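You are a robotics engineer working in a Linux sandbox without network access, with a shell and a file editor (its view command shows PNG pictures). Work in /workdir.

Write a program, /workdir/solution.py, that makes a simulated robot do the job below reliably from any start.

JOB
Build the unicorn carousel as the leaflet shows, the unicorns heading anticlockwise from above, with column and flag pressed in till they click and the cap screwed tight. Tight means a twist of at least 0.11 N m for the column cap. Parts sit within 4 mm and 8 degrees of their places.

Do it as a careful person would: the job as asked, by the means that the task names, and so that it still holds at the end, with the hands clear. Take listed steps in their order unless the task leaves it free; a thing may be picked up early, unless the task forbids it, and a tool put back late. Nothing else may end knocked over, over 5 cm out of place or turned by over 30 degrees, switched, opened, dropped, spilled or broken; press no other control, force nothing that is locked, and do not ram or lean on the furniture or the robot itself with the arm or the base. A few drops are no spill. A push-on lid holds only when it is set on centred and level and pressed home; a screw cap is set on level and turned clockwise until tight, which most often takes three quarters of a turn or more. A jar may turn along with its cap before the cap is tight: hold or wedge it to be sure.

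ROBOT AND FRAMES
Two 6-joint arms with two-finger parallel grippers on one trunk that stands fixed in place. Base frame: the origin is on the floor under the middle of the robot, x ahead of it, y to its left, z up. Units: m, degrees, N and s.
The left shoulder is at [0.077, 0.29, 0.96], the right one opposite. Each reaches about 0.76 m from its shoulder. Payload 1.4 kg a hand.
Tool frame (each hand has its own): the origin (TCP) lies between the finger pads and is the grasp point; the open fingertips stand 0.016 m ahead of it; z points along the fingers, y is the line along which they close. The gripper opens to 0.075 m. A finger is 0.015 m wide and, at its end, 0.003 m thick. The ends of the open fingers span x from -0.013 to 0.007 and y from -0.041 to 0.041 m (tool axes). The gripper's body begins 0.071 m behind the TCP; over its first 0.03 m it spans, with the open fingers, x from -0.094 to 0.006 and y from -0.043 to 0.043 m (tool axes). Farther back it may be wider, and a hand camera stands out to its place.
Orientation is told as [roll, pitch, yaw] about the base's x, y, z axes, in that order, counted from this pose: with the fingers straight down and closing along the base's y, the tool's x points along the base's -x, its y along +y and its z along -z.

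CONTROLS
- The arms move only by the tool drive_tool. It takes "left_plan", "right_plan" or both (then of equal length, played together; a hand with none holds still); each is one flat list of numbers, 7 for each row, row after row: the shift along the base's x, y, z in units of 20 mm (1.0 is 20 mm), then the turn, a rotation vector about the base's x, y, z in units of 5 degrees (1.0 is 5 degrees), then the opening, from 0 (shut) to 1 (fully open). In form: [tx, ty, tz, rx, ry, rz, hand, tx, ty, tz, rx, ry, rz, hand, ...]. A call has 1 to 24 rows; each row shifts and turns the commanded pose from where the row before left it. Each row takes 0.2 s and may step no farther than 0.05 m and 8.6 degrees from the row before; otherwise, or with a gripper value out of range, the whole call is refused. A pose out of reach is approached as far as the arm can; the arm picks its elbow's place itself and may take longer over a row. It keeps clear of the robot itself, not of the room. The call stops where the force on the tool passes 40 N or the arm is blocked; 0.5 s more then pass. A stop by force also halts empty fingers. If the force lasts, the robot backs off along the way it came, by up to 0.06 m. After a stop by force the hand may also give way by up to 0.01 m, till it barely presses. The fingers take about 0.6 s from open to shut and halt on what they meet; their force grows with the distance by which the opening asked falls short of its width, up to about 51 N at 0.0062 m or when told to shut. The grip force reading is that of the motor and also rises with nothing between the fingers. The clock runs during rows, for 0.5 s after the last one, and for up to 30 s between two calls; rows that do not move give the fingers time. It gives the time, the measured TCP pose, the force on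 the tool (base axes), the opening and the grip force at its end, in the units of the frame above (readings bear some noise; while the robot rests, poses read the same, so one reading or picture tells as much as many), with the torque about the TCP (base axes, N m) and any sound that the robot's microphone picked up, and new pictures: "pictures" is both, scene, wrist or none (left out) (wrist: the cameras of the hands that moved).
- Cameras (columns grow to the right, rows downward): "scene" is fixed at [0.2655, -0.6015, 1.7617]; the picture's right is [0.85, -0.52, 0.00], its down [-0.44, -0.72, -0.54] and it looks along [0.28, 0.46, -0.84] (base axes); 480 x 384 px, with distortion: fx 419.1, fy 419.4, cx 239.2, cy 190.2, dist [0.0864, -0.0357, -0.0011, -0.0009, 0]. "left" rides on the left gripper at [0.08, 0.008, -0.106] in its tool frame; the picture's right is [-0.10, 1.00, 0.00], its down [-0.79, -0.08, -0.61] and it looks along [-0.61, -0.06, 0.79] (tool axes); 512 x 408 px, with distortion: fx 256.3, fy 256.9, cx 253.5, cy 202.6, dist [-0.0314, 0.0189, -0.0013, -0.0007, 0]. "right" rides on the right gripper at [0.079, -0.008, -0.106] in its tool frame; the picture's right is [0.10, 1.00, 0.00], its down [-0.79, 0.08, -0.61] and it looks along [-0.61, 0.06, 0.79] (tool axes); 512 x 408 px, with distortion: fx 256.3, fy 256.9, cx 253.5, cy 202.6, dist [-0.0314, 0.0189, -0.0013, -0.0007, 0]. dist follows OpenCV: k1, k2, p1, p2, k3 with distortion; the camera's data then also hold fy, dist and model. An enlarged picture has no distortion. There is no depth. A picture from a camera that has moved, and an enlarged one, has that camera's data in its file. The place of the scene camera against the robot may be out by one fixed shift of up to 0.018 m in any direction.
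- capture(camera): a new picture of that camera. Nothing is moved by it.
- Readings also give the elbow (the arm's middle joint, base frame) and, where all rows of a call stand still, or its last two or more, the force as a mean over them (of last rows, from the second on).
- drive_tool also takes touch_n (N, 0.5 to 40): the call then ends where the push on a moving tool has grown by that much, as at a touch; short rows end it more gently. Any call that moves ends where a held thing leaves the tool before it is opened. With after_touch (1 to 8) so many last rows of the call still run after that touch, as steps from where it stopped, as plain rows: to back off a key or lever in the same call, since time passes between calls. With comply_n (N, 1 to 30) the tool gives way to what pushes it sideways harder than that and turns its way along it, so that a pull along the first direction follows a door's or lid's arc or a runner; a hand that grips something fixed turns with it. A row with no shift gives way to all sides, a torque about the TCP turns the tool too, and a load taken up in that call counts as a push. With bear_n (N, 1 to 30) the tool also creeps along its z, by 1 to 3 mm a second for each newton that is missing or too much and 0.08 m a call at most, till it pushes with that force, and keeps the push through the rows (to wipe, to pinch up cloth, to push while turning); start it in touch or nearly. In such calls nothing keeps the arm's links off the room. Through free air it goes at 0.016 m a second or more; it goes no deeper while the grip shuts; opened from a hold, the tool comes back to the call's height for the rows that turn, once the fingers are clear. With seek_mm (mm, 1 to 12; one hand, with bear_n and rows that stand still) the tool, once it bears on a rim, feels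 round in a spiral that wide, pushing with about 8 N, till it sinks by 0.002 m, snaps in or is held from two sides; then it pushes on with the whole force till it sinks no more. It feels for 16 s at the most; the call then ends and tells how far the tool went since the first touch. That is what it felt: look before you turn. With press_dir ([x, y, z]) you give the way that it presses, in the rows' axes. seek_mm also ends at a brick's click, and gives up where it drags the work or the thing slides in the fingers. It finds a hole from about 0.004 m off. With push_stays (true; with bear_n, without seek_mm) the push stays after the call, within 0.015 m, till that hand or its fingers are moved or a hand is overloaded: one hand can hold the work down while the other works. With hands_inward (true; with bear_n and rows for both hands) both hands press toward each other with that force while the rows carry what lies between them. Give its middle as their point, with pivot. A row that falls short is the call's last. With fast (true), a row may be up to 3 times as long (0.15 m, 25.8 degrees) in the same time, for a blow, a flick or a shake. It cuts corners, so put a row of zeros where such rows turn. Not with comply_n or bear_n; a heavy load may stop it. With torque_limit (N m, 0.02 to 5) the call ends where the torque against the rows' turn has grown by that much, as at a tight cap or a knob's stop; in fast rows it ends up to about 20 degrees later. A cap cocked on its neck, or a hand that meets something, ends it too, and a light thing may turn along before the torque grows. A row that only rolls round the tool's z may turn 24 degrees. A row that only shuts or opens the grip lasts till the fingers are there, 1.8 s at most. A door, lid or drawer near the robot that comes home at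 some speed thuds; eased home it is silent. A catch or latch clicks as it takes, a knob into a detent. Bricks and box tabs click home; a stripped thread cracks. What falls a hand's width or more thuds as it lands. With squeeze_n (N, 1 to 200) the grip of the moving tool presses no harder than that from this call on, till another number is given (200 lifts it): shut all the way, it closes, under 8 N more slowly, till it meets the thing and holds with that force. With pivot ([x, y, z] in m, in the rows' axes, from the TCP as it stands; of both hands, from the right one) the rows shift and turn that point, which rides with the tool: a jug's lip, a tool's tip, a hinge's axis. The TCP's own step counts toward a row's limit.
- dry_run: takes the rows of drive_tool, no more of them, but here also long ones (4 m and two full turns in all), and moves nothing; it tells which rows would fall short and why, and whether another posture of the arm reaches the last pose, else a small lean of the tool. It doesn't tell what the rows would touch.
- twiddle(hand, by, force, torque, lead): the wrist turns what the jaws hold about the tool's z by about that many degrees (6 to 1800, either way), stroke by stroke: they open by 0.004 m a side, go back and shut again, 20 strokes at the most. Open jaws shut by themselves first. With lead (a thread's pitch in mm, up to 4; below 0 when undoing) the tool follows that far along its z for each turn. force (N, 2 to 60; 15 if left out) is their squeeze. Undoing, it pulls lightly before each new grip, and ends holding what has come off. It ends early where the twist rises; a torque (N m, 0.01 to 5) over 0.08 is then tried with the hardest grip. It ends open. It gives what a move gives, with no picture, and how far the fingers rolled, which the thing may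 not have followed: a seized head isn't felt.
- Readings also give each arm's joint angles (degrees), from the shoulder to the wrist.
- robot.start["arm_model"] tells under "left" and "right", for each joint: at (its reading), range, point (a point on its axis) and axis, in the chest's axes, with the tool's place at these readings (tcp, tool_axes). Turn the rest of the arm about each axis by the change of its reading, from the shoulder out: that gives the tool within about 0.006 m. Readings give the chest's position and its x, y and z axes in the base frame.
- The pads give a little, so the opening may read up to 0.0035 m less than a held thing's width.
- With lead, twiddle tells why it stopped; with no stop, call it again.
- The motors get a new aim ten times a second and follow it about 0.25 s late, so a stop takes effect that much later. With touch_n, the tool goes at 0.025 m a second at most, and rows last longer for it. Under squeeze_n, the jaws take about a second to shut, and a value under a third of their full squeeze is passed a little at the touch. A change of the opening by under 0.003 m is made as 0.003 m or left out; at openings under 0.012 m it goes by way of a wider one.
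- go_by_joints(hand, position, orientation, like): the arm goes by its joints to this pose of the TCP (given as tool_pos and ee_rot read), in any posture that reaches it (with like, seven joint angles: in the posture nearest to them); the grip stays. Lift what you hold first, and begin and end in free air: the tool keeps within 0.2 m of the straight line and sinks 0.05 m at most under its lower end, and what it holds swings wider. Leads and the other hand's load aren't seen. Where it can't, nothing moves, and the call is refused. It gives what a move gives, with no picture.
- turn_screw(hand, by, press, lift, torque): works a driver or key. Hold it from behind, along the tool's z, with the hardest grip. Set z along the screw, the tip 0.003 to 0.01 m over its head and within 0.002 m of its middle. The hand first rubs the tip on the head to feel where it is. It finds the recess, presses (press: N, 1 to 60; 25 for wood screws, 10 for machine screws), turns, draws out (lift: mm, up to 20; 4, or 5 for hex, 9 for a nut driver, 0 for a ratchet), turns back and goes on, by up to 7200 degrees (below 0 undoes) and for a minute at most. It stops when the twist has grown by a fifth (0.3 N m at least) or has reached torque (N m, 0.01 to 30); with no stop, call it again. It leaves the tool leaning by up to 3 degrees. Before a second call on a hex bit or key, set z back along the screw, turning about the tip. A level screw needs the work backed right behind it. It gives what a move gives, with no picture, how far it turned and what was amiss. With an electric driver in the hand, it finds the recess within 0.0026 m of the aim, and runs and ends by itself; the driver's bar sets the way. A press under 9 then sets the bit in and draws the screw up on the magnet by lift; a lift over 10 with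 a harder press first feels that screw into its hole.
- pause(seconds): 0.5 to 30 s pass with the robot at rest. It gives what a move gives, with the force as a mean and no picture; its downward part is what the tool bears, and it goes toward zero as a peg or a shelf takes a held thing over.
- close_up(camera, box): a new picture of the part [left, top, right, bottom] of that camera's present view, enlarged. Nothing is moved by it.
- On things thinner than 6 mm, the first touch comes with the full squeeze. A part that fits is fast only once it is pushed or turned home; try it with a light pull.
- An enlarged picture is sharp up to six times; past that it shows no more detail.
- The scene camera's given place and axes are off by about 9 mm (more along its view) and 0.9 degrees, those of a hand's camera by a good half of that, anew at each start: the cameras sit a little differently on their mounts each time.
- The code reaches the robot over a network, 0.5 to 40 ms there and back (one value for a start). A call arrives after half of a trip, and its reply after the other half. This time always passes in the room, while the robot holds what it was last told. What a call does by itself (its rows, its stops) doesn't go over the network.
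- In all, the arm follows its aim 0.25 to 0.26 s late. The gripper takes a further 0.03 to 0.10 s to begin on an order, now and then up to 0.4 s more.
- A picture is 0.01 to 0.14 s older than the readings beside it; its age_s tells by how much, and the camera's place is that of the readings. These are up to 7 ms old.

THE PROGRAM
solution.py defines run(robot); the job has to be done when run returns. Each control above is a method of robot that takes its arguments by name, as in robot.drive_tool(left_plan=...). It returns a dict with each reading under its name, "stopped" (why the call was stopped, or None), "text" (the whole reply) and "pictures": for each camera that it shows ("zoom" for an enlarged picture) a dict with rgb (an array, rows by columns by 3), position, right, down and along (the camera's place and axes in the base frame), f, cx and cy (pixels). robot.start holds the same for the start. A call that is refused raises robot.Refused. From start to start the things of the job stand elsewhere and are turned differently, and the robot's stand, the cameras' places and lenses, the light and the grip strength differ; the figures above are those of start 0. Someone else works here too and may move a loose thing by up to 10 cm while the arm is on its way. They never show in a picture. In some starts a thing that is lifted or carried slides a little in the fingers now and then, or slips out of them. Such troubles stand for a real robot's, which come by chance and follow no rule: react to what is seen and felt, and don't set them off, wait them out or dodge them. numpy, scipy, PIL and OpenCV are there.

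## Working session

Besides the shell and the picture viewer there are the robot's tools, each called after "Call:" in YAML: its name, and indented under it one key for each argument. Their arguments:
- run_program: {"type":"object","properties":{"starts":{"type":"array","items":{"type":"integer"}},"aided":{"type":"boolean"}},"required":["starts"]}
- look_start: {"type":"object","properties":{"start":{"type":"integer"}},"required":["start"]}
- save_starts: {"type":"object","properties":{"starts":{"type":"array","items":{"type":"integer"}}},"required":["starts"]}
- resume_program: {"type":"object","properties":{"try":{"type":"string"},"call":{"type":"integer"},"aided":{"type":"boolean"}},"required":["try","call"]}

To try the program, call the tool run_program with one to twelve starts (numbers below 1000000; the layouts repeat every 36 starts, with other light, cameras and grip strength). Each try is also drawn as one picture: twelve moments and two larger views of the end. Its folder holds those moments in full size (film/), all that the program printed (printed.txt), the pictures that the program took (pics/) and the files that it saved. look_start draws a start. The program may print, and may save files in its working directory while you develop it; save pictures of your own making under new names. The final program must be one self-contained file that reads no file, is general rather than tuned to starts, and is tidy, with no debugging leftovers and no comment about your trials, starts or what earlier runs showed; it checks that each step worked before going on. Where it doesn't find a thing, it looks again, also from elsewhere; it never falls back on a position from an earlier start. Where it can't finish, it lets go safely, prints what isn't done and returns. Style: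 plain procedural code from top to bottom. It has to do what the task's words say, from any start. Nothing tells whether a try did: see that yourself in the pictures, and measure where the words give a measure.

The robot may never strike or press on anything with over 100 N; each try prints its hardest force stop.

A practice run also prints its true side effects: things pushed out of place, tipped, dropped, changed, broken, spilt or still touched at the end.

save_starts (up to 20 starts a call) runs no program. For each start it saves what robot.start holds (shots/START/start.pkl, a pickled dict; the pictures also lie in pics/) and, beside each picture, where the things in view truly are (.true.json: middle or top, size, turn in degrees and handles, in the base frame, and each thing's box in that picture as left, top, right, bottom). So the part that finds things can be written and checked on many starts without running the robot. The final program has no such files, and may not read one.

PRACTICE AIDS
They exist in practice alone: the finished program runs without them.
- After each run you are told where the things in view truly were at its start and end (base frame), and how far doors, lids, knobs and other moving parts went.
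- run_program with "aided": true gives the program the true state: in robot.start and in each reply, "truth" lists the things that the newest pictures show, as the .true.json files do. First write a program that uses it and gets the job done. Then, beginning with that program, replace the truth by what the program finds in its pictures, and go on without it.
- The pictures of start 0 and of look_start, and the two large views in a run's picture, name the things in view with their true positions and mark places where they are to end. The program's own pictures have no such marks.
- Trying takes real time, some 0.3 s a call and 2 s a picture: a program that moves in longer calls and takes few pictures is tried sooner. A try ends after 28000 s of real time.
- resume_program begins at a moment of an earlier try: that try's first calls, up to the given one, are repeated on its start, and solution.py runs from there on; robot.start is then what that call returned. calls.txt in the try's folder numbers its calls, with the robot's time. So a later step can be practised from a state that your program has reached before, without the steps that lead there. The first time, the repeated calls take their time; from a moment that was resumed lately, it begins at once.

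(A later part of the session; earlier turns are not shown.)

```bash
cd /workdir; cat src/60_vision.py src/45_parts.py
```

```text
# ------------------------------------------------------------------------------ fitting outlines

SLIDE = 110


def snap(arm, centre=None, radius=1.0):
    """An undistorted picture from the hand's camera, enlarged round a point if one is given."""
    camera, lens, size = tool_now(arm) @ arm["mount"], arm["lens"], arm["size"]
    local = 0.4 * UP if centre is None else carry(inv(camera), centre)
    span = 2 * max(radius, 0.07) * lens["f"] * norm(local) / local[2] ** 2
    half = size / 2 * np.clip(span / size[1], 1 / 6, 1)
    middle = np.clip(local[:2] / local[2] * lens["f"] + [lens["cx"], lens["cy"]], half, size - half)
    corners = np.r_[middle - half, middle + half].tolist()
    told = WORLD["robot"].close_up(camera=arm["side"], box=corners)["pictures"]["zoom"]
    own = moved_balls(tool_now(arm), hand_balls(arm["width"])[:IN_VIEW])
    picture = {"rgb": told["rgb"], "f": told["f"], "centre": np.array([told["cx"], told["cy"]]),
               "pose": camera, "arm": arm, "scale": told["f"] / norm(local),
               "smooth": cv2.GaussianBlur(told["rgb"].astype(np.float32), (0, 0), 0.8),
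               "hands": np.r_[own, arm_balls(other(arm), posture(other(arm)), other(arm)["width"])],
               "loads": [one["held"] for one in WORLD["arms"] if one["held"]]}
    snapped(picture, told)  #D
    return picture


def pixels(picture, points):
    local = carry(inv(picture["pose"]), points)
    return local[..., :2] / np.maximum(local[..., 2:], MM) * picture["f"] + picture["centre"]


def rays(picture, spots):
    flat = (np.asarray(spots, float) - picture["centre"]) / picture["f"]
    return unit(np.insert(flat, 2, 1, axis=-1)) @ picture["pose"][:3, :3].T


def on_level(picture, spots, height):
    """Where the rays through these pixels meet a level plane."""
    eye, along = picture["pose"][:3, 3], rays(picture, spots)
    return eye + along * (height - eye[2]) / np.minimum(along[..., 2:], -0.01)


def hidden_by_shape(shape, points, eye):
    """Which points, in the shape's frame, it hides from the eye."""
    way, hidden = eye - points, np.zeros(len(points), bool)
    with np.errstate(all="ignore"):
        for cx, cy, r0, z0, r1, z1 in shape["faces"]:
            x, y = points[:, 0] - cx, points[:, 1] - cy
            if abs(z1 - z0) < 1e-6:
                t = (z0 - points[:, 2]) / way[:, 2]
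                r = np.hypot(x + t * way[:, 0], y + t * way[:, 1])
                hidden |= (t > 0) & (t < 1) & ((r - r0) * (r - r1) < 0)
                continue
            slope = (r1 - r0) / (z1 - z0)
            r, growth = r0 + slope * (points[:, 2] - z0), slope * way[:, 2]
            a = way[:, 0] ** 2 + way[:, 1] ** 2 - growth ** 2
            b = x * way[:, 0] + y * way[:, 1] - r * growth
            root = np.sqrt(b * b - a * (x * x + y * y - r * r))
            for t in ((-b - root) / a, (-b + root) / a):
                z = points[:, 2] + t * way[:, 2]
                hidden |= (t > 0) & (t < 1) & ((z - z0) * (z - z1) < 0)
        for planes in shape["blocks"]:
            rate = way @ planes[:, :3].T + 1e-12
            t = (planes[:, 3] - 0.2 * MM - points @ planes[:, :3].T) / rate
            hidden |= np.where(rate < 0, t, 0).max(1) < np.where(rate > 0, t, 1).min(1)
    return hidden


def hidden_by_balls(spheres, points, eye):
    way, centres = points - eye, spheres[:, :3] - eye
    length, dots = np.sum(way ** 2, axis=-1)[..., None], way @ centres.T
    t = np.clip(dots / length, 0, 1)
    return (np.sum(centres ** 2, axis=1) - 2 * t * dots + t * t * length
            < spheres[:, 3] ** 2).any(-1)


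def hidden_by_solids(things, points, eyes):
    """A rough test for many eyes at once; gives a row for each eye."""
    hidden = np.zeros((len(eyes), len(points)), bool)
    for thing in things:
        back = inv(thing["pose"])
        origins = carry(back, eyes)[:, None]
        way = carry(back, points) - origins + 1e-9
        for solid in thing["shape"]["solids"]:
            start, half = origins - solid[:3], solid[3:6] + solid[6] * np.array([1, 1, 0])
            low, high = (-half - start) / way, (half - start) / way
            enter = np.minimum(low, high).max(-1).clip(0)
            leave = np.maximum(low, high).min(-1).clip(None, 0.98)
            hit = enter < leave
            if solid[6]:
                t = -np.sum(start[..., :2] * way[..., :2], -1) / np.sum(way[..., :2] ** 2, -1)
                nearest = start + np.clip(t, enter, leave)[..., None] * way
                hit &= norm(nearest[..., :2], axis=-1) < solid[6]
            hidden |= hit
    return hidden


def hidden_by_things(things, points, eye):
    hidden = np.zeros(len(points), bool)
    for thing in things:
        bound = np.r_[middle_of(thing), thing["shape"]["radius"]][None]
        near = hidden_by_balls(bound, points, eye) & ~hidden
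        if near.any():
            back = inv(thing["pose"] @ thing.get("squash", np.eye(4)))
            hidden[near] = hidden_by_shape(thing["shape"], carry(back, points[near]),
                                           carry(back, eye))
    return hidden


def outline(shape, eye, gap):
    """Points and tangents of the edges that the shape shows to the eye, in its own frame."""
    rows = []
    for cx, cy, r, z, out, up in shape["rims"]:
        count = int(np.clip(2 * np.pi * r / gap, 12, 120))
        c, s = [f(np.arange(count) * 2 * np.pi / count) for f in (np.cos, np.sin)]
        rows.append(np.c_[cx + r * c, cy + r * s, z + 0 * c, -s, c, 0 * c,
                          out * c, out * s, up + 0 * c])
    lines = [np.r_[ends, 0, 0, 0] for ends in shape["lines"]]
    for cx, cy, r0, z0, r1, z1 in shape["faces"]:
        if z1 - z0 > 2 * MM:
            slope = (r1 - r0) / (z1 - z0)
            cosine = (r0 + slope * (eye[2] - z0)) / (np.hypot(eye[0] - cx, eye[1] - cy) + 1e-9)
            for sign in (1, -1) if abs(cosine) < 0.95 else ():
                angle = bearing(eye - [cx, cy, 0]) + sign * np.arccos(cosine)
                c, s = np.cos(angle), np.sin(angle)
                lines.append(np.array([cx + r0 * c, cy + r0 * s, z0,
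                                       cx + r1 * c, cy + r1 * s, z1, c, s, -slope]))
    for row in lines:
        way = row[3:6] - row[:3]
        count = int(np.clip(norm(way) / gap, 1, 60))
        points = row[:3] + way * (np.arange(count)[:, None] + 0.5) / count
        rows.append(np.c_[points, np.tile(np.r_[unit(way), row[6:]], (count, 1))])
    rows = np.concatenate(rows)
    rows = rows[~hidden_by_shape(shape, rows[:, :3] + 0.25 * MM * rows[:, 6:], eye)]
    return rows[:, :3], rows[:, 3:6]


def projected(picture, thing):
    """The points of a thing's outline: in its frame, in the picture, and their normals there."""
    squash, eye = thing.get("squash", np.eye(4)), picture["pose"][:3, 3]
    pose = thing["pose"] @ squash
    gap = 5 * norm(middle_of(thing) - eye) / picture["f"]
    local, tangents = outline(thing["shape"], carry(inv(pose), eye), gap)
    spots = pixels(picture, carry(pose, local))
    along = unit(pixels(picture, carry(pose, local + 1e-4 * tangents)) - spots)
    return carry(squash, local), spots, along @ [[0, 1], [-1, 0]]


def drawn(picture, thing):
    """Like projected(), but only what nothing else hides.

    A standing pole is also left out close to a held part, whose edges would be taken for its tip.
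    """
    local, spots, normals = projected(picture, thing)
    points, eye = carry(thing["pose"], local), picture["pose"][:3, 3]
    keep = (spots > 4).all(1) & (spots < np.array(picture["rgb"].shape[1::-1]) - 5).all(1)
    keep &= ~hidden_by_balls(picture["hands"], points, eye)
    for load in picture["loads"] if thing["kind"] == "pole" and thing["placed"] else ():
        veil = moved_balls(load["pose"], load["shape"]["balls"] + [0, 0, 0, 3.5 * MM])
        keep &= ~hidden_by_balls(veil, points, eye)
    others = [one for one in all_but(thing, thing.get("original")) if one.get("sure")]
    keep[keep] = ~hidden_by_things(others, points[keep] + 0.3 * MM * unit(eye - points[keep]), eye)
    return local[keep], spots[keep], normals[keep]


def sample(image, spots):
    return cv2.remap(image, *spots.astype(np.float32).transpose(2, 0, 1), cv2.INTER_LINEAR,
                     borderMode=cv2.BORDER_REPLICATE)


def edge_maps(picture):
    """How much there is of an edge at each pixel, for twelve directions; with a margin of SLIDE."""
    if "edges" not in picture:
        gx, gy = [cv2.Sobel(picture["smooth"], -1, *way, scale=0.125) for way in ((1, 0), (0, 1))]
        xx, xy, yy = (gx * gx).sum(2), (gx * gy).sum(2), (gy * gy).sum(2)
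        maps = []
        for angle in np.arange(12) * np.pi / 12:
            c, s = float(np.cos(angle)), float(np.sin(angle))
            share = (xx * c * c + 2 * xy * c * s + yy * s * s) / (xx + yy + 25)
            maps.append(np.pad(cv2.GaussianBlur(share ** 3, (0, 0), 1.3), SLIDE))
        picture["edges"] = np.array(maps)
    return picture["edges"]


def directions(normals):
    return np.round(bearing(normals) * 12 / np.pi).astype(int) % 12


def best_slide(picture, things, doubt):
    """The shift in pixels that lays the outlines of things, which may be off by doubt, best."""
    scale = picture["f"] / norm(middle_of(things[-1]) - picture["pose"][:3, 3])
    reach = int(np.clip(doubt * scale, 2, SLIDE))
    size, away = 2 * reach + 1, np.linspace(-1, 1, 2 * reach + 1) ** 2
    scores, maps = np.full((size, size), 1e-6, np.float32), edge_maps(picture)
    for thing in things:
        _, spots, normals = drawn(picture, thing)
        for (x, y), way in zip(np.round(spots).astype(int) + SLIDE - reach, directions(normals)):
            scores += maps[way, y:y + size, x:x + size]
    scores *= 1 - 0.12 * (away + away[:, None])
    return np.array(np.unravel_index(scores.argmax(), scores.shape))[::-1] - reach


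def find_edges(picture, thing, reach, slide=0):
    """For each point of the outline, the three strongest edges across it."""
    local, spots, normals = drawn(picture, thing)
    if len(local) < 5:
        return None
    steps = np.arange(-reach - 1, reach + 1.01, 0.5)
    across = (spots + slide)[:, None] + steps[:, None] * normals[:, None]
    along = normals[:, None, ::-1] * [1, -1]
    profile = sum(sample(picture["smooth"], across + k * along) for k in (-1, 0, 1)) / 3
    slope = cv2.GaussianBlur(norm(profile[:, 2:] - profile[:, :-2], axis=2), (5, 1), 1)
    before, here, after = slope[:, :-2], slope[:, 1:-1], slope[:, 2:]
    peaks = np.where((here > before) & (here >= after), here, 0)
    top = np.arange(len(local))[:, None], np.argsort(-peaks, axis=1)[:, :3]
    offsets = steps[2:-2] + 0.25 * (before - after) / np.minimum(before - 2 * here + after, -1e-6)
    power = peaks[top]
    found = power > np.maximum(2.5, 0.2 * power[:, :1])
    levels = np.where(found, offsets[top], 1e3) + np.sum(normals * (spots + slide), 1)[:, None]
    return {"picture": picture, "thing": thing, "local": local, "normals": normals,
            "levels": levels, "power": power * found, "slide": slide}


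def misfit(cue, slide=0):
    """How far each point of the outline lies from its nearest edge, and how strong that is."""
    spots = pixels(cue["picture"], carry(cue["thing"]["pose"], cue["local"])) + slide
    errors = np.sum(cue["normals"] * spots, 1)[:, None] - cue["levels"]
    nearest = np.arange(len(errors)), abs(errors).argmin(1)
    return errors[nearest], cue["power"][nearest]


def near(subject, shifts, turns, pose=None, reference=None):
    """A belief that a thing or camera has a pose, maybe relative to another, within mm and deg."""
    spread = np.r_[np.broadcast_to(shifts, 3) * MM, np.broadcast_to(turns, 3) * DEG]
    return subject, reference, subject["pose"].copy() if pose is None else pose, spread


def improve(cues, beliefs, scale):
    """One Gauss-Newton step on the poses that the beliefs are about; gives the information."""
    free = list({id(belief[0]): belief[0] for belief in beliefs}.values())
    slots = {id(one): slice(6 * i, 6 * i + 6) for i, one in enumerate(free)}
    rows, errors = [], []

    def add(error, blocks):
        row = np.zeros((len(error), 6 * len(free)))
        for one, block in blocks:
            if id(one) in slots:
                row[:, slots[id(one)]] = block
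        rows.append(row)
        errors.append(error)

    for cue in cues:
        picture, thing, normals = cue["picture"], cue["thing"], cue["normals"]
        error, power = misfit(cue, cue["slide"])
        weight = (np.sqrt(np.minimum(power / 12, 1) * min(1, 80 / len(error)))
                  / (1 + (error / scale) ** 2))
        error = error - np.sum(normals * cue["slide"], 1)
        cue["slide"] = 0
        points = carry(thing["pose"], cue["local"])
        local = carry(inv(picture["pose"]), points)
        pull = np.c_[normals, -np.sum(normals * local[:, :2], 1) / local[:, 2]]
        pull = pull * (weight * picture["f"] / local[:, 2])[:, None] @ picture["pose"][:3, :3].T
        add(weight * error, [(one, sign * np.c_[pull, np.cross(points - one["pose"][:3, 3], pull)])
                             for one, sign in ((thing, 1), (picture, -1))])
    for subject, reference, pose, spread in beliefs:
        expected = pose if reference is None else reference["pose"] @ pose
        own = np.kron(np.eye(2), expected[:3, :3].T) / spread[:, None]
        blocks = [(subject, own)]
        if reference is not None:
            lever = np.eye(6)
            lever[:3, 3:] = np.cross(np.eye(3), expected[:3, 3] - reference["pose"][:3, 3]).T
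            blocks.append((reference, -own @ lever))
        add(own @ difference(subject["pose"], expected), blocks)
    matrix = np.concatenate(rows)
    information = matrix.T @ matrix
    step = -np.linalg.solve(information, matrix.T @ np.concatenate(errors))
    for one in free:
        one["pose"] = nudged(one["pose"], step[slots[id(one)]])
    return information


def fit(pictures, searches, beliefs):
    """Lay outlines on the pictures' edges. searches: groups of things and how far off each may be.

    Each thing's "match" then tells, for each picture, the share of its outline that fits.
    """
    things, cues = [thing for group, _ in searches for thing in group], []
    for picture, (group, doubt) in itertools.product(pictures, searches):
        slide = best_slide(picture, group, doubt) if doubt else 0
        cues += [find_edges(picture, thing, 8, slide) for thing in group]
    for reach, scales in ((0, (5, 5, 4)), (8, (4, 3, 2)), (5, (2, 1.5, 1)), (3, (0.8, 0.8))):
        if reach:
            cues = [find_edges(picture, thing, reach) for picture in pictures for thing in things]
        for scale in scales:
            information = improve([cue for cue in cues if cue], beliefs, scale)
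    for i, thing in enumerate(things):
        own = cues[i::len(things)]
        thing["match"] = np.array([np.mean(abs(misfit(cue)[0]) < 1.2) if cue else 0 for cue in own])
        thing["points"] = np.array([len(cue["local"]) if cue else 0 for cue in own])
    fitted(pictures, things, cues)  #D
    return information


def share_of(things, which=slice(None)):
    """The share of these things' outlines that lay on edges in some pictures of the last fit."""
    return (sum(np.sum((thing["match"] * thing["points"])[which]) for thing in things)
            / (sum(np.sum(thing["points"][which]) for thing in things) + 10))
HOLES = [(56, 0), (0, 56), (-56, 0), (0, -56)]
RACK_HOLES = [(-61, y) for y in (-75, -25, 25, 75)]
UNICORN_PEGS = [(-95, y) for y in (-50, 0, 50, 100)]
BOARD = 8.5
COAT = np.r_[lattice((-16, -5, 6, 17), (-3, 3), (18, 29)), [(-23, 0, 4), (22, 0, 4), (27, 0, 42)]]
HAIR = [(-26, 0, 25), (-28, 0, 18), (9, 0, 44), (12, 0, 50)]
SLAB = plank((-140, -135, 0), (140, 135, BOARD))


def straw_shape(length, colour):
    return joined(
        lathe([(3.3, 1), (4.4, 0), (5.9, 0), (5.9, length), (4.4, length), (3.3, length - 1),
               (3.3, 1, 0)]),
        rod(6, 0, length), balls((0, 0, 6), (0, 0, length - 6), 6.5),
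        painted(colour, *[circle(4, z, 4) for z in np.linspace(2, length - 2, 4)]), rests=(0, 90))


def unicorn_shape(*paints):
    blocks = [[(-21, 13.5), (21, 13.5), (21, 32), (-21, 32)],
              [(-27, 0), (-22.3, 0), (-11, 16.5), (-22.9, 20)],
              [(20.1, 0), (25.4, 0), (20.3, 21), (10.7, 16)],
              [(10.3, 31), (22.4, 31), (22.3, 44), (20.5, 50.5), (12.6, 51.3)],
              [(18.5, 41.4), (30.1, 37.4), (32.6, 40.9), (20.7, 50.6)]]
    return joined(
        prism([(-27, 0), (-22.3, 0), (-13, 13.5), (12.2, 13.5), (20.1, 0), (25.4, 0), (20.3, 21),
               (22.4, 31), (22.3, 40.1), (30.1, 37.4), (32.6, 40.9), (20.7, 50.6), (12.6, 51.3),
               (10.3, 32), (-21, 32), (-21, 21), (-22.9, 20)], 5.85, parts=["lines"]),
        *[prism(corners, 5.85, parts=["blocks"]) for corners in blocks],
        prism([(6.4, 31.8), (9.5, 32), (16.1, 51.1), (13.5, 54.3), (7.1, 45.3)], 2.5),
        prism([(-30.8, 14.2), (-26.9, 12.6), (-21.1, 23.1), (-21.1, 31.3), (-28, 28.5)], 2.8),
        lathe([(4, 32, 0), (3.2, 32)], hides=False),
        box((-31, -6, 0), (25, 6, 32)), box((6, -6, 32), (33, 6, 60)),
        balls((-25, 0, 23), (16, 0, 23), 8), balls((-22, 0, 6), (-22, 0, 6), 7),
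        balls((21, 0, 6), (21, 0, 6), 7), balls((15, 0, 40), (25, 0, 48), 9),
        *paints, rests=(0, 90, -90))


SHAPES = {
    "base": joined(
        lathe([(0, 0), (62, 0), (62, 17.6), (58, 21.7), (3.9, 21.7), (3.9, 44.6), (2.7, 46),
               (0, 46)]),
        rod(62, 0, 22), rod(4, 22, 46), painted("purple", circle(58, 4), circle(55, 20)),
        rests=[0], level=True),
    "disc": joined(
        lathe([(4.2, 1.4), (5.6, 0), (24.7, 0), (24.7, 10), (5.6, 10), (4.2, 8.6), (4.2, 1.4, 0)]),
        rod(25, 0, 10), hoop(20, 5, 5.5), painted("white", circle(22, 10), circle(13, 10, 6)),
        surround=circle(40, 0), rests=[0]),
    "deck": joined(
        lathe([(4.3, 0, 0), (75, 0), (75, 15), (25.5, 15), (25.5, 31), (23.45, 31), (22.25, 29.8),
               (22.25, 15, 0), (4.3, 15), (4.3, 0, 0)]),
        *[lathe([(4, 15, 0), (3.1, 15)], hole, hides=False) for hole in HOLES],
        rod(75, 0, 15), rod(25.5, 15, 31), hoop(67.5, 7.5, 8), hoop(40, 7.5, 8),
        painted("teal", circle(72, 3), circle(72, 13)), rests=[0]),
    "hole": joined(lathe([(4, 15, 0), (3.1, 15)], hides=False), rod(4, 3, 15)),
    "column": joined(
        lathe([(0, 0), (21, 0, 0), (22.1, 3.9), (22.1, 108.8), (17.7, 121, 0), (13.5, 128, 0),
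               (16.7, 129.6), (12.9, 130, 0), (12.9, 159), (0, 159)]),
        rod(22.2, 0, 115), rod(18, 115, 131), rod(13.5, 131, 159),
        balls((0, 0, 22), (0, 0, 105), 23), hoop(17, 5, 5), balls((0, 0, 130), (0, 0, 146), 15),
        painted("pink", *[circle(19, z, 8) for z in (7, 40, 73, 106)]),
        rests=(0, 90), yaws=(0, 180)),
    "pole": joined(
        lathe([(0, 0), (2, 0), (3, 1, 0), (3, 123), (2, 124), (0, 124)]), rod(3, 0, 124),
        balls((0, 0, 3), (0, 0, 121), 3.5), painted("gold", lattice([0], [0], range(22, 124, 9))),
        rests=[90]),
    "short straw": straw_shape(19.4, "orange"),
    "long straw": straw_shape(40, "blue"),
    "purple unicorn": unicorn_shape(painted("purple", COAT)),
    "white unicorn": unicorn_shape(painted("pink", HAIR), painted("white", COAT)),
    "fallen unicorn": unicorn_shape(),
    "canopy": joined(
        lathe([(80, 0), (80, 17.7), (23.5, 44), (16.3, 45.8), (16.3, 56), (13.8, 56), (13.8, 40, 0)]),
        rod(80, 0, 22), rod(68, 22, 28), rod(55, 28, 34), rod(42, 34, 40), rod(29, 40, 45),
        rod(16.3, 45, 56), hoop(72, 9, 9), hoop(45, 24, 9),
        painted("pink", circle(76, 15, 15), circle(50, 30, 9)), rests=(0, 180)),
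    "cap": joined(
        lathe([(13.5, 0), (16.1, 0), (16.1, 12.1, 0), (15.3, 12.9), (5.95, 12.9), (5.95, 22.8),
               (3.9, 22.8), (2.57, 21.5), (2.57, 10, 0)]),
        rod(16.1, 0, 13), rod(6, 13, 23), hoop(10, 6.5, 6.5), balls((0, 0, 17), (0, 0, 17), 7),
        painted("red", circle(14, 2, 8), circle(14, 11, 8), circle(4, 21, 4)),
        rests=(0, 90, 150), yaws=(0, 180)),
    "crown": joined(
        lathe([(17, 1.2), (18.2, 0, 0), (19.55, 0), (19.55, 15, 0), (17, 15), (17, 1.2, 0)]),
        *[prism([(-6.7, 15), (6.7, 15), (0, 24.7)], 1, turn(Z, 45 * DEG * k) @ shift(y=18.3 * MM))
          for k in range(8)],
        rod(19.6, 0, 25), hoop(13, 7, 7), hoop(13, 18, 7),
        painted("brass", circle(18, 3), circle(18, 13)),
        rests=(0, 90, 180), yaws=(0, 11, 22, 34, 180)),
    "flag": joined(
        lathe([(0, 0), (1.4, 0), (2.5, 1, 0), (2.5, 16, 0), (3.9, 16), (6, 18), (6, 28.2),
               (3.9, 30.1), (2.5, 30.1, 0), (2.5, 58), (0, 58)]),
        prism([(2, 38.1), (33.9, 47.2), (2, 56.1)], 0.7),
        rod(2.5, 0, 58), rod(6, 16, 30), box((2, -1, 38), (18, 1, 56)), box((18, -1, 43), (34, 1, 52)),
        balls((0, 0, 3), (0, 0, 55), 3), balls((0, 0, 23), (0, 0, 23), 7),
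        balls((8, 0, 47), (29, 0, 47), 4),
        painted("blue", circle(4, 19, 4), circle(4, 27, 4),
                [(6, 0, 42), (6, 0, 52), (12, 0, 47), (19, 0, 47), (26, 0, 47)]),
        painted("wood", lattice([0], [0], (3, 8, 13, 34, 45, 55))), rests=(95, -95)),
    "board": joined(
        SLAB, painted("wood", square(128, BOARD)), surround=square(152, 0),
        rests=[0], yaws=(0, 90), level=True),
    "pole board": joined(
        SLAB, plank((-74, -90, BOARD), (-48, 90, 26.7)),
        *[rod(3, BOARD, 17, (-111, y)) for _, y in RACK_HOLES], level=True),
    "unicorn board": joined(
        SLAB, plank((-68, -113, BOARD), (-42, -87, 20)),
        *[rod(3, BOARD, 30, peg) for peg in UNICORN_PEGS],
        painted("purple", [(x + along, y, 34) for x, y in UNICORN_PEGS for along in (-15, 0, 15)]),
        level=True),
    "leaflet": joined(
        plank((-210, -1, 0), (210, 1, 305)),
        painted("white", lattice(range(-200, 201, 50), [0], (8, 100, 190, 298))),
        surround=lattice(range(-200, 201, 50), [-15], [-10]), rests=[-30], level=True,
        area=((0.15, -0.2), (0.5, 0.2))),
    "stand": joined(box((-200, -500, 0), (175, 500, 905)), rod(45, 893, 975, (60, 300)),
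                    rod(45, 893, 975, (60, -300))),
    "walls": joined(box((-800, -900, -700), (700, -710, 900)), box((-800, 850, -700), (700, 950, 900)),
                    box((240, -900, 420), (700, 900, 900))),
    "carousel": joined(rod(80, 0, 165), rod(22, 165, 225)),
    "unknown": joined(box((160, -900, 700), (1200, 900, 880)), box((680, -330, 700), (1200, 330, 1020))),
}

# How each part is held: its width, the stretch of its axis that the pads may take, the squeeze
# in N and, unless it is round, the directions from which the hand may come.
HOLDS = {"disc": (49.4, 0, 10, 20), "deck": (51, 16, 31, 40), "column": (44.2, 45, 105, 20),
         "pole": (6, 35, 122, 15), "short straw": (11.8, 0, 19.4, 10), "long straw": (11.8, 0, 40, 10),
         "purple unicorn": (11.7, 14, 32, 10, (0, 180)), "white unicorn": (11.7, 14, 32, 10, (0, 180)),
         "fallen unicorn": (62, 12, 26, 10, (90, 270)), "canopy": (32.6, 46, 56, 1), "cap": (32.2, 0, 12, 6), "crown": (39.1, 0, 15, 4),
         "flag": (12, 18, 28, 30)}
WEIGHTS = {"deck": 2.0, "column": 0.7, "canopy": 0.6}
REVERSIBLE = ("disc", "pole", "short straw", "long straw")
CLICKING = ("column", "flag")
STRAWS, UNICORNS = ("short straw", "long straw"), ("purple unicorn", "white unicorn")
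THIN = ("column", "canopy", "cap", "crown")

# How each part goes on its carrier: the heights in the carrier's frame at which it is seated, is
# let go, meets the carrier and is clear of it; the height of the place on the part that meets it;
# and the forces with which it is pushed home, one after another.
Fit = namedtuple("Fit", "seated released meets clear mouth forces")
FITS = {"disc": Fit(21.7, 21.7, 46, 46, 0, (1, 2, 3)),
        "deck": Fit(31.1, 31.1, 46, 46, 0, (2, 4, 6)),
        "column": Fit(18, 18, 33, 34, 0, (19, 21, 24, 27)),
        "pole": Fit(3, 3, 15, 15, 0, (0.8, 1.2)),
        "short straw": Fit(12, 80, 124, 124, 0, ()),
        "long straw": Fit(12, 80, 124, 124, 0, ()),
        "purple unicorn": Fit(17.9, 85.5, 110.5, 124, 13.5, ()),
        "white unicorn": Fit(38.5, 85.5, 110.5, 124, 13.5, ()),
        "canopy": Fit(91.3, 119, 119, 159, 40, ()),
        "cap": Fit(155.5, 155.5, 159, 159, 0, (0, 0.5, 1)),
        "crown": Fit(135.2, 140, 162.9, 173, 0, (0.5, 1, 2)),
        "flag": Fit(13, 13, 22.8, 22.8, 0, (8, 12, 16, 20, 25))}

ANCHORS = ("base", "deck", "column", "canopy", "cap")
# By how many mm and degrees parts may stand off their seats.
LOOSENESS = {"deck": ((0.3, 0.3, 0.6), (1.2, 1.2, 3)), "pole": (0.4, (0.5, 0.5, 0.1)),
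             "canopy": (0.5, 0.7), "cap": ((0.3, 0.3, 1.5), 0.5),
             "purple unicorn": (0.4, (2, 2, 5)), "white unicorn": (0.4, (2, 2, 5))}
```

```bash
cd /workdir; cat src/70_search.py src/30_motion.py
```

```text
# ------------------------------------------------------------------------------- finding things

# Ranges of hue and saturation and the least brightness, with the table's grey as 1.
COLOURS = {"purple": (250, 295, 0.33, 1, 0.45), "teal": (140, 185, 0.18, 1, 0.6),
           "blue": (200, 235, 0.4, 1, 0.4), "red": (345, 9, 0.35, 1, 0.5),
           "orange": (9, 29, 0.64, 1, 0.5), "gold": (30, 55, 0.64, 1, 0.4),
           "brass": (31, 55, 0.55, 1, 0.35), "wood": (22, 50, 0.3, 0.68, 0.7),
           "pink": (310, 350, 0.25, 0.8, 0.6), "white": (0, 359.99, 0, 0.27, 1.25)}


def coloured(picture, colour, lenience=0.0):
    if "hsv" not in picture:
        picture["hsv"] = cv2.split(cv2.cvtColor(picture["smooth"] / picture["arm"]["grey"],
                                                cv2.COLOR_RGB2HSV))
    hue, saturation, value = picture["hsv"]
    first, last, dull, vivid, dark = COLOURS[colour]
    return (((hue - first) % 360 <= (last - first) % 360) & (saturation >= dull - lenience)
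            & (saturation <= vivid) & (value > dark - 2.5 * lenience))


def uncovered(picture, things, boards):
    """A mask of the picture that is 0 where the hands or these things are."""
    mask = np.ones(picture["rgb"].shape[:2], np.uint8)
    hands = moved_balls(inv(picture["pose"]), picture["hands"])
    for (x, y, z, radius) in hands[hands[:, 2] > 0.02]:
        spot = np.array([x, y]) / z * picture["f"] + picture["centre"]
        cv2.circle(mask, np.int32(spot).tolist(), int(1.1 * radius / z * picture["f"]), 0, -1)
    for thing in things:
        for solid in thing["shape"]["solids"][thing["kind"].endswith("board") and not boards:]:
            points = carry(thing["pose"], corners_of(solid))
            if carry(inv(picture["pose"]), points)[:, 2].max() > 0.02:
                hull = cv2.convexHull(np.int32(pixels(picture, points).clip(-9000, 9000)))
                cv2.fillConvexPoly(mask, hull, 0)
    return cv2.erode(mask, np.ones((5, 5)))


def evidence(pictures, thing, decoys=()):
    """For each picture and colour of the thing: 1 where it shows, -1 where not, 0 if in doubt."""
    known = [one for one in all_but(thing) if one["sure"]] + list(decoys)
    maps = []
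    for picture in pictures:
        free = uncovered(picture, known, thing["kind"] == "board")
        blur = max(1, MM * picture["scale"])
        maps.append([])
        for colour, _ in thing["shape"]["paint"]:
            value = np.maximum(2.0 * coloured(picture, colour), coloured(picture, "white")) - 1
            value = cv2.dilate(np.float32(value), np.ones((2 * round(blur) + 1,) * 2)) * free
            maps[-1].append(np.pad(cv2.GaussianBlur(value, (0, 0), 1.3 * blur), 1))
    return maps


def support(pictures, maps, shape, poses):
    """For each pose and picture, how well the colours agree, from -1 to 1."""
    def values(picture, image, points):
        return sample(image, pixels(picture, carry(poses, points)) + 1)

    scores = []
    for picture, images in zip(pictures, maps):
        means = [values(picture, image, points).mean(1)
                 for image, (_, points) in zip(images, shape["paint"])]
        scores.append(0.5 * means[0] + 0.5 * np.mean(means, axis=0))
        if "surround" in shape:
            scores[-1] -= values(picture, images[0], shape["surround"] * MM).clip(0).mean(1)
    return np.array(scores).T


def resting(shape, rest, rows):
    """Poses on the table. Rows are x, y, lift, yaw and two tilts."""
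    x, y, lift, yaw, roll, pitch = rows.T
    poses = (shift(x, y) @ turn(X, roll) @ turn(Y, pitch) @ turn(Z, yaw) @ turn(X, rest * DEG)
             @ shift(*-shape["paint"][0][1].mean(0)))
    poses[:, 2, 3] += TABLE + abs(lift) - carry(poses, shape["corners"])[..., 2].min(1)
    return poses


def search(thing, pictures, maps):
    """The poses, one for each way of lying, that fit the colours best; the best comes first."""
    shape, found = thing["shape"], []
    height = TABLE + min(shape["middle"][2], 0.02)
    seeds = np.vstack([on_level(picture, np.argwhere(images[0] > 0.2)[:, ::-1] - 1, height)
                       for picture, images in zip(pictures, maps)])
    low, high = WORLD["middle"] + shape.get("area", ((-0.3, -0.7), (0.45, 0.7)))
    seeds = seeds[((seeds[:, :2] > low) & (seeds[:, :2] < high)).all(1)]
    if not len(seeds):
        return []
    _, first = np.unique(np.round(seeds / (shape["radius"] / 8)), axis=0, return_index=True)
    free = np.array([1, 1, 0, 1, 0, 0] if shape.get("level") else [1] * 6)
    spread = np.r_[[0.3 * shape["radius"]] * 2, 4 * MM, 0.7, [min(0.12, 0.004 / shape["radius"])] * 2]
    for rest in shape["rests"]:
        rows = RANDOM.normal(0, spread * [1, 1, 1, 10, 0.5, 0.5], (3000, 6)) * free
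        rows[:, :2] += seeds[RANDOM.choice(first, 3000), :2]
        for step in 0.72 ** np.arange(9):
            rows[:, :2] = rows[:, :2].clip(low, high)
            poses = resting(shape, rest, rows)
            scores = support(pictures, maps, shape, poses).clip(-0.4).sum(1)
            scores -= 0.05 * norm(rows[:, [2, 4, 5]] / [0.01, 0.2, 0.2], axis=1) ** 2
            best = np.argsort(-scores)[:int(60 * step) + 5]
            steps = RANDOM.normal(0, step * spread, (400, 6)) * RANDOM.integers(0, 2, (400, 6))
            rows = np.r_[rows[best], rows[RANDOM.choice(best, 400)] + steps * free]
        found.append((scores[best[0]], poses[best[0]]))
    thing["scores"] = sorted([score for score, _ in found])[::-1]  #D
    return [pose for _, pose in sorted(found, key=lambda pair: -pair[0])]


def variants(thing, pose):
    """The pose turned in the ways that the thing's colours cannot tell apart."""
    centre = shift(*carry(pose, thing["shape"]["paint"][0][1].mean(0)))
    return [centre @ turn(Z, yaw * DEG) @ inv(centre) @ pose
            for yaw in thing["shape"].get("yaws", [0])]


def refine(thing, pictures, guesses, doubt=4 * MM, spread=(15, 10)):
    """Fit the outline from each guess and keep the best; gives the share of it that fits."""
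    if thing["shape"].get("level"):
        spread = (20, 20, 1), (0.3, 0.3, 10)
    cameras, best = [picture["pose"] for picture in pictures], (-1, thing["pose"])
    for guess in guesses:
        thing["pose"] = guess
        fit(pictures, [([thing], doubt)],
            [near(thing, *spread)] + [near(picture, 0.8, 0.15) for picture in pictures])
        best = max(best, (share_of([thing]), thing["pose"]), key=lambda pair: pair[0])
        for picture, camera in zip(pictures, cameras):
            picture["pose"] = camera
    thing["pose"] = best[1]
    return best[0]


def ground_under(points):
    """The height of the table, the board or the carousel's top below each point."""
    heights = np.full(np.shape(points)[:-1], TABLE)
    for board in things_of("pole board", "unicorn board"):
        heights[(abs(carry(inv(board["pose"]), points)[..., :2]) < [0.139, 0.134]).all(-1)] += BOARD * MM
    for thing in things_of("base") + [deck for deck in things_of("deck") if deck["placed"]]:
        solid = thing["shape"]["solids"][0]
        over = norm((points - thing["pose"][:3, 3])[..., :2], axis=-1) < solid[6]
        heights[over] = thing["pose"][2, 3] + 2 * solid[5]
    return heights


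def lay_down(thing, pictures):
    """Move a loose thing along the line of sight till it rests on the table or on a board."""
    corners = carry(thing["pose"], thing["shape"]["corners"])
    gap = (corners[:, 2] - ground_under(corners + 4 * MM * unit(middle_of(thing) - corners))).min()
    if gap < -4 * MM:
        gap = corners[:, 2].min() - ground_under(middle_of(thing)[None])[0]
    flat = abs(wrapped(lean(thing["pose"]), 90 * DEG)) < 3 * DEG or thing["kind"] == "flag"
    if -8 * MM < gap < (5 * MM if flat else 0):
        sight = sum(unit(picture["pose"][:3, 3] - middle_of(thing)) for picture in pictures)
        step = sight / max(sight[2], 0.5 * norm(sight))
        thing["pose"] = shift(-gap * step[0], -gap * step[1], -gap) @ thing["pose"]
    say("gap", mm(gap))  #D


def colour_share(pictures, thing):
    """Of a thing's coloured points that nothing else hides, the share that shows its colour."""
    others, hits = [one for one in all_but(thing) if one["sure"]], [0]
    for picture, (colour, local) in itertools.product(pictures, thing["shape"]["paint"]):
        points, eye = carry(thing["pose"], local), picture["pose"][:3, 3]
        seen = ~hidden_by_balls(picture["hands"], points, eye) & ~hidden_by_things(others, points, eye)
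        shown = sample(np.float32(coloured(picture, colour, 0.1)), pixels(picture, points)[None])
        hits.extend(shown[0, seen])
    return np.mean(hits)


def recognise(thing, pictures):
    """Find a thing's exact pose in close pictures; tells whether it is there."""
    maps, before = evidence(pictures, thing), thing["pose"]
    share = refine(thing, pictures, [before]) if thing["sure"] else 0
    for _ in range(2):
        if share < 0.72:
            guesses = [variant for pose in search(thing, pictures, maps)
                       for variant in variants(thing, pose)]
            share = refine(thing, pictures, guesses + [thing["pose"]])
    colours = support(pictures, maps, thing["shape"], thing["pose"][None]).mean()
    say("recognise", thing["kind"], f"share {share:.2f} colours {colours:.2f}", mm(middle_of(thing)), f"lean {lean(thing['pose']) / DEG:.1f} moved {norm(difference(thing['pose'], before)[:3]) / MM:.1f}")  #D
    thing["sure"] = (share > 0.5 and colours > 0.1
                     or share > 0.75 and colour_share(pictures, thing) > 0.3)
    if thing["sure"]:
        lay_down(thing, pictures)
    else:
        thing["pose"] = before
    return thing["sure"]


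def nearer_arm(point):
    return min(WORLD["arms"], key=lambda arm: norm(arm["stand"][:3, 3] - point))


def views_of(thing, margin=0.015):
    """Pictures of a thing from two sides."""
    centre, radius = middle_of(thing), thing["shape"]["radius"]
    arm = min(WORLD["arms"], key=lambda arm: bool(arm["held"]) + norm(arm["stand"][:3, 3] - centre))
    park(other(arm))
    _DBG["tag"] = (thing["kind"], _DBG["calls"], thing["pose"].copy())  #D
    corners = thing["shape"]["corners"]
    points = centre + 0.8 * (carry(thing["pose"], RANDOM.choice(corners, 24)) - centre)
    postures = viewpoints(arm, centre, radius + margin, (0.17 + radius, 0.36 + radius), (25, 85))
    return [snap(arm, centre, radius + margin)
            for _ in tour(arm, postures, points, all_but(thing), 2, 0.3 + radius)]


def survey(arms, xs, ys, count):
    """Pictures of a part of the table; each arm takes those of its own side."""
    pictures = []
    _DBG["tag"] = None  #D
    for arm in arms:
        park(other(arm))
        points = lattice(xs, ys, [TABLE + 0.01])
        points = points[(points[:, 1] * arm["sign"] > -0.1) | (len(arms) == 1)]
        postures = viewpoints(arm, points, 0.1, (0.3, 0.5), (35, 90))
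        pictures += [snap(arm) for _ in tour(arm, postures, points, WORLD["things"], count, 0.42)]
    return pictures


def survey_table():
    x, y = WORLD["middle"]
    return survey(WORLD["arms"], x + np.arange(-0.2, 0.32, 0.05), y + np.arange(-0.56, 0.55, 0.05), 7)


def spot(thing, pictures):
    """Look closely at the likeliest places of a thing in these pictures, till it is found."""
    decoys = []
    for _ in range(3):
        for pose in search(thing, pictures, evidence(pictures, thing, decoys))[:1]:
            thing.update(pose=pose, sure=False)
            if recognise(thing, views_of(thing)):
                return True
            decoys.append(dict(thing))
    return False


def locate(thing):
    """Make sure of where a loose thing is: where it was, else near by, else anywhere."""
    if recognise(thing, views_of(thing)):
        return
    centre, offsets = middle_of(thing), np.arange(-0.15, 0.16, 0.05)
    if not (spot(thing, survey([nearer_arm(centre)], centre[0] + offsets, centre[1] + offsets, 3))
            or spot(thing, survey_table())):
        raise Trouble(f"the {thing['kind']} is not to be found")


def best_pictures(pictures, thing, count=5):
    return sorted(pictures, key=lambda picture: -len(drawn(picture, thing)[0]))[:count]


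def find_large(kind, pictures):
    """Something large enough to be fitted in the survey's pictures, with more of them if need be."""
    thing = new_thing(kind, np.eye(4))
    for needed in (0.7, 0.65, 0.6, 0.55, 0.5):
        for pose in search(thing, pictures, evidence(pictures, thing)):
            thing["pose"] = pose
            share = refine(thing, best_pictures(pictures, thing), variants(thing, pose), 0.012)
            say(kind, f"{share:.2f}", mm(middle_of(thing)))  #D
            if share > needed:
                thing["sure"] = True
                return
            if needed < 0.68:
                pictures += views_of(thing)
    raise Trouble(f"the {kind} is not to be found")


def find_small(kind, pictures):
    thing = new_thing(kind, np.eye(4))
    for _ in range(2):
        if spot(thing, pictures):
            return
        pictures += survey_table()
    raise Trouble(f"the {kind} is not to be found")


def stock_boards(pictures):
    """Tell the two boards apart and put in the poles and unicorns that stand on them."""
    shape = SHAPES["unicorn board"]
    maps = evidence(pictures, {"kind": "unicorn board", "shape": shape})
    stable = max(things_of("board"), key=lambda board: support(
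        pictures, maps, shape, board["pose"] @ turn(Z, np.arange(4) * 90 * DEG)).sum(1).max())
    for board in things_of("board"):
        board["kind"] = "unicorn board" if board is stable else "pole board"
        board["shape"] = SHAPES[board["kind"]]
        options = board["pose"] @ turn(Z, np.arange(4) * 90 * DEG)
        if board is stable:
            options = [options[support(pictures, maps, shape, options).sum(1).argmax()]]
        share = refine(board, best_pictures(pictures, board), options, 0.006)
        say(board["kind"], f"{share:.2f}", dg(bearing(board["pose"][:3, 0])))  #D
    rack, stable = things_of("pole board")[0]["pose"], things_of("unicorn board")[0]["pose"]
    poses = np.array([stable @ shift(x * MM, y * MM, BOARD * MM) @ turn(Z, np.pi)
                      for x, y in UNICORN_PEGS])
    probe = {"kind": "purple unicorn", "shape": SHAPES["purple unicorn"]}
    purple = support(pictures, evidence(pictures, probe), probe["shape"], poses).sum(1)
    say("purple", purple)  #D
    for pose, score in zip(poses, purple):
        kind = "purple unicorn" if score > np.median(purple) else "white unicorn"
        new_thing(kind, pose)["sure"] = True
    for x, y in RACK_HOLES:
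        new_thing("pole", rack @ shift(x * MM, y * MM, BOARD * MM))["sure"] = True


def find_base():
    """Find the base by its colour and calibrate the arms on it."""
    for arm in WORLD["arms"]:
        park(arm)
    base = new_thing("base", np.eye(4))
    points = lattice(np.arange(0.3, 0.7, 0.06), np.arange(-0.18, 0.2, 0.06), [TABLE])
    for arm in WORLD["arms"] * 2:
        park(other(arm))
        postures = viewpoints(arm, points.mean(0), 0.13, (0.36, 0.5), (50, 90))
        pictures = [snap(arm) for _ in tour(arm, postures, points, WORLD["things"], 2, 0.42)]
        for pose in search(base, pictures, evidence(pictures, base)):
            base["pose"] = pose
            things_of("walls")[0]["pose"] = shift(*pose[:2, 3], TABLE)
            if calibrate(base):
                base.update(sure=True, home=base["pose"])
                WORLD["middle"] = base["pose"][:2, 3]
                return
    raise Trouble("the base is not to be found")


def take_stock():
    """Find everything on the table, keeping high above it until it is known."""
    new_thing("stand", np.eye(4))
    new_thing("walls", shift(0.45, 0.1, TABLE))
    unknown = new_thing("unknown", np.eye(4))
    find_base()
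    pictures = survey_table()
    WORLD["tiles"] = pictures  #D
    find_large("leaflet", pictures)
    for kind in ("deck", "canopy", "column"):
        find_small(kind, pictures)
    find_large("board", pictures)
    find_large("board", pictures)
    stock_boards(pictures)
    for kind in ["disc", "cap", "crown", "flag"] + ["long straw", "short straw"] * 2:
        find_small(kind, pictures)
    WORLD["things"] = all_but(unknown)
# --------------------------------------------------------------------------------------- motion

def take_readings(reply):
    for arm in WORLD["arms"]:
        joints = read_joints(arm, reply)
        arm["slack"] = np.clip(arm["slack"] + (joints - arm["read"]) / arm["play"], -1, 1)
        arm["read"] = joints
        arm["width"] = reply[arm["side"] + "_grip_width"]
        arm["wrench"] = np.r_[reply[arm["side"] + "_force"], reply[arm["side"] + "_moment"]]
        if arm["held"]:
            arm["held"].update(pose=tool_now(arm) @ arm["grip"], squash=squash_in(arm))
    for sound in re.findall(r"\b(snap|pop)\b", reply.get("text", "")):
        WORLD["clicked"] = sound == "snap"
    WORLD["reply"] = reply  #D


def squash_in(arm):
    """How the jaws press a thin-walled part out of shape, in its own frame."""
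    thing = arm["held"]
    narrow = (arm["width"] / MM + 0.8) / HOLDS[thing["kind"]][0] if thing["kind"] in THIN else 1
    narrow = np.clip(narrow, 0.7, 1)
    frame = standing(thing["shape"]["middle"], arm["grip"][1, :3], UP + 0.01)
    return frame @ np.diag([narrow ** -0.28, narrow ** -0.28, narrow, 1]) @ inv(frame)


def drive(arm, commands, **options):
    """Send joint commands, a row or more for each, and give the wrist time to come to rest."""
    if np.isnan(commands).any():
        raise Trouble(f"a place is out of the {arm['side']} arm's reach")
    joints = [arm["command"]]
    for command in np.clip([*commands, commands[-1], commands[-1]], LOWEST - RESERVE, HIGHEST + RESERVE):
        step = difference(*tool_pose(arm["stand"], np.array([command, joints[-1]])))
        count = int(max(norm(step[:3]) / 0.04, norm(step[3:]) / (7 * DEG),
                        abs(command - joints[-1]).max() / (9 * DEG))) + 1
        joints.extend(np.linspace(joints[-1], command, count + 1)[1:])
    poses = tool_pose(arm["stand"], np.array(joints))
    steps = difference(poses[1:], poses[:-1]) / np.repeat([0.02, 5 * DEG], 3)
    rows = np.c_[steps, np.full(len(steps), arm["opening"] / JAW)]
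    for first in range(0, len(rows), 24):
        plan = rows[first:first + 24]
        reply = WORLD["robot"].drive_tool(**{arm["side"] + "_plan": plan.ravel().tolist()},
                                          **options)
        arm["command"] = joints[first + len(plan)]
        take_readings(reply)
        trace(arm, plan, reply)  #D
        if reply["stopped"]:
            for one in WORLD["arms"]:
                one["command"] = one["read"].copy()
            raise Stopped(f"the {arm['side']} arm was stopped")
        if "out of reach" in reply["text"]:
            command_anew(arm, reply)
            raise Trouble(f"the {arm['side']} arm fell short")


def command_anew(arm, reply):
    """Make the commanded pose, which is not known after a row that fell short, the measured one."""
    arm["command"] = arm["read"].copy()
    try:
        take_readings(WORLD["robot"].go_by_joints(
            hand=arm["side"], position=reply[arm["side"] + "_tool_pos"],
            orientation=reply[arm["side"] + "_ee_rot"], like=reply[arm["side"] + "_joint angles"]))
    except WORLD["robot"].Refused:
        say("go_by_joints refused")  #D
        pass


def lag_for(arm, way):
    """How far the command has to lead joints that move this way (+1 or -1), or rest (0)."""
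    return arm["lag"].mean(0) + way * (arm["lag"][1] - arm["lag"][0]) / 2


def give_for(arm, joints, point, force, torque=(0, 0, 0)):
    """How far the command has to lead the joints to put a force on a point of the tool."""
    frames = link_frames(arm["root"], joints)
    torques = np.r_[force, torque] @ jacobian(frames, carry(frames[..., 6, :, :], point))
    return torques * (1 / STIFFNESS + arm["sag"])


def load_for(arm, joints):
    weight = WEIGHTS.get(arm["held"]["kind"], 0) if arm["held"] else 0
    return give_for(arm, joints, np.zeros(3), weight * UP) if weight else 0


def command_for(arm, joints, way):
    return joints - bent(arm, joints) + arm["play"] * way + lag_for(arm, way) + load_for(arm, joints)


def learn_lag(arm, way):
    """Update the lags of the joints that have just come to rest after moving this way."""
    lag = arm["command"] - arm["read"] - load_for(arm, posture(arm))
    error = np.clip(lag - lag_for(arm, way), -DEG, DEG) * abs(way)
    _DBG.setdefault("lags", []).append((arm["side"], arm["read"], way, lag, bool(arm["held"])))  #D
    arm["lag"] += error * np.array([0.35 - 0.15 * way, 0.35 + 0.15 * way])


def ways_along(path):
    """Which way each joint has last moved, at each of a path's postures after the first."""
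    anchor, ways = path[0], [np.zeros(6)]
    for joints in path[1:]:
        moving = abs(joints - anchor) > 0.2 * DEG
        ways.append(np.where(moving, np.sign(joints - anchor), ways[-1]))
        anchor = np.where(moving, joints, anchor)
    return ways[1:]


def follow(arm, path, pace=0.035, learn=True):
    """Move through the postures of a path, gently at both ends; pace is the longest row."""
    path = np.vstack([posture(arm), path])
    if np.isnan(path).any():
        raise Trouble(f"a way is out of the {arm['side']} arm's reach")
    hops = difference(*[tool_pose(arm["root"], ends) for ends in (path[1:], path[:-1])])
    lengths = np.maximum(norm(hops[:, :3], axis=1), 0.3 * abs(np.diff(path, axis=0)).max(1))
    marks = np.r_[0, np.cumsum(lengths + 1e-9)]
    count = int(marks[-1] / pace) + 3
    speed = np.minimum(np.minimum(np.arange(count) + 0.8, np.arange(count)[::-1] + 0.4), 2)
    where = np.cumsum(speed) / speed.sum() * marks[-1]
    rows = np.stack([np.interp(where, marks, column) for column in path.T], 1)
    ways = ways_along([path[0], *rows])
    drive(arm, [command_for(arm, row, way) for row, way in zip(rows, ways)])
    if learn:
        learn_lag(arm, ways[-1] * (ways[-1] * (path[-1] - rows[len(rows) // 2]) > 0.7 * DEG))


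def line(arm, start, end):
    """The postures along a straight line between two tool poses."""
    step = difference(end, start)
    count = int(max(norm(step[:3]) / 0.01, norm(step[3:]) / (4 * DEG))) + 2
    poses = np.array([nudged(start, step * part) for part in np.linspace(0, 1, count)])
    joints = solve_joints(arm["root"], poses)
    if leeway(joints).min() < -3.5 * DEG:
        raise Trouble("a straight move is out of reach")
    return joints


def glide(arm, goal, pace=0.012, learn=True):
    follow(arm, line(arm, tool_now(arm), goal)[1:], pace, learn)


def gauge_for(shifts, turns, slant=(0, 0)):
    """A matrix that measures errors against tolerances in mm and degrees; up may be aslant."""
    tolerances = np.diag(np.r_[np.broadcast_to(shifts, 3) * MM, np.broadcast_to(turns, 3) * DEG])
    tolerances[:2, 2] = tolerances[2, 2] * np.asarray(slant)
    return inv(tolerances)


def settle(arm, goal, point, gauge, tries):
    """Bring a point that rides on the tool precisely to where the goal pose puts it.

    Sticking joints cannot make small steps and stop with some scatter. So as few joints as
    will do are moved, each from a little way off, until the readings pass the gauge.
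    """
    for _ in range(tries):
        joints = posture(arm)
        frames = link_frames(arm["root"], joints)
        here = frames[6] @ shift(*point)
        error = gauge @ difference(goal @ shift(*point), here)
        if abs(error).max() < 1:
            return
        effect = jacobian(frames, here[:3, 3])
        options = []
        for chosen in np.array(list(itertools.product((0, 1), repeat=6))[1:]):
            part = gauge @ effect * chosen
            change = np.linalg.solve(part.T @ part + np.eye(6) / (4 * DEG) ** 2, part.T @ error)
            cost = norm(error - part @ change) ** 2 + norm(part * SCATTER) ** 2
            options.append((cost, change, chosen))
        _, change, chosen = min(options, key=lambda option: option[0])
        short = abs(change) < 0.6 * DEG
        rising = short & (abs(effect[2]) > 0.1)
        way = np.where(rising, -np.sign(effect[2]), np.sign(change)) * chosen
        end = command_for(arm, joints + change, way)
        start = np.where(short, command_for(arm, joints + change - way * 0.7 * DEG, -way),
                         command_for(arm, joints, way))
        start = np.where(chosen, start, end)
        drive(arm, [start] * (1 + short[chosen > 0].any())
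              + [start + (end - start) * part for part in (0.45, 0.75, 0.92, 1)])
        if _DBG.get("settle"): say("    e", md(inv(gauge) @ error), "want", dg(change), "miss", dg(posture(arm) - joints - change), "lag", dg(arm["command"] - arm["read"]))  #D
        arm["slack"] = np.where(chosen, way, arm["slack"])
        learn_lag(arm, way)


def set_jaws(arm, opening, **options):
    arm["opening"] = float(np.clip(opening, 0, JAW))
    drive(arm, [arm["command"]], **options)
```

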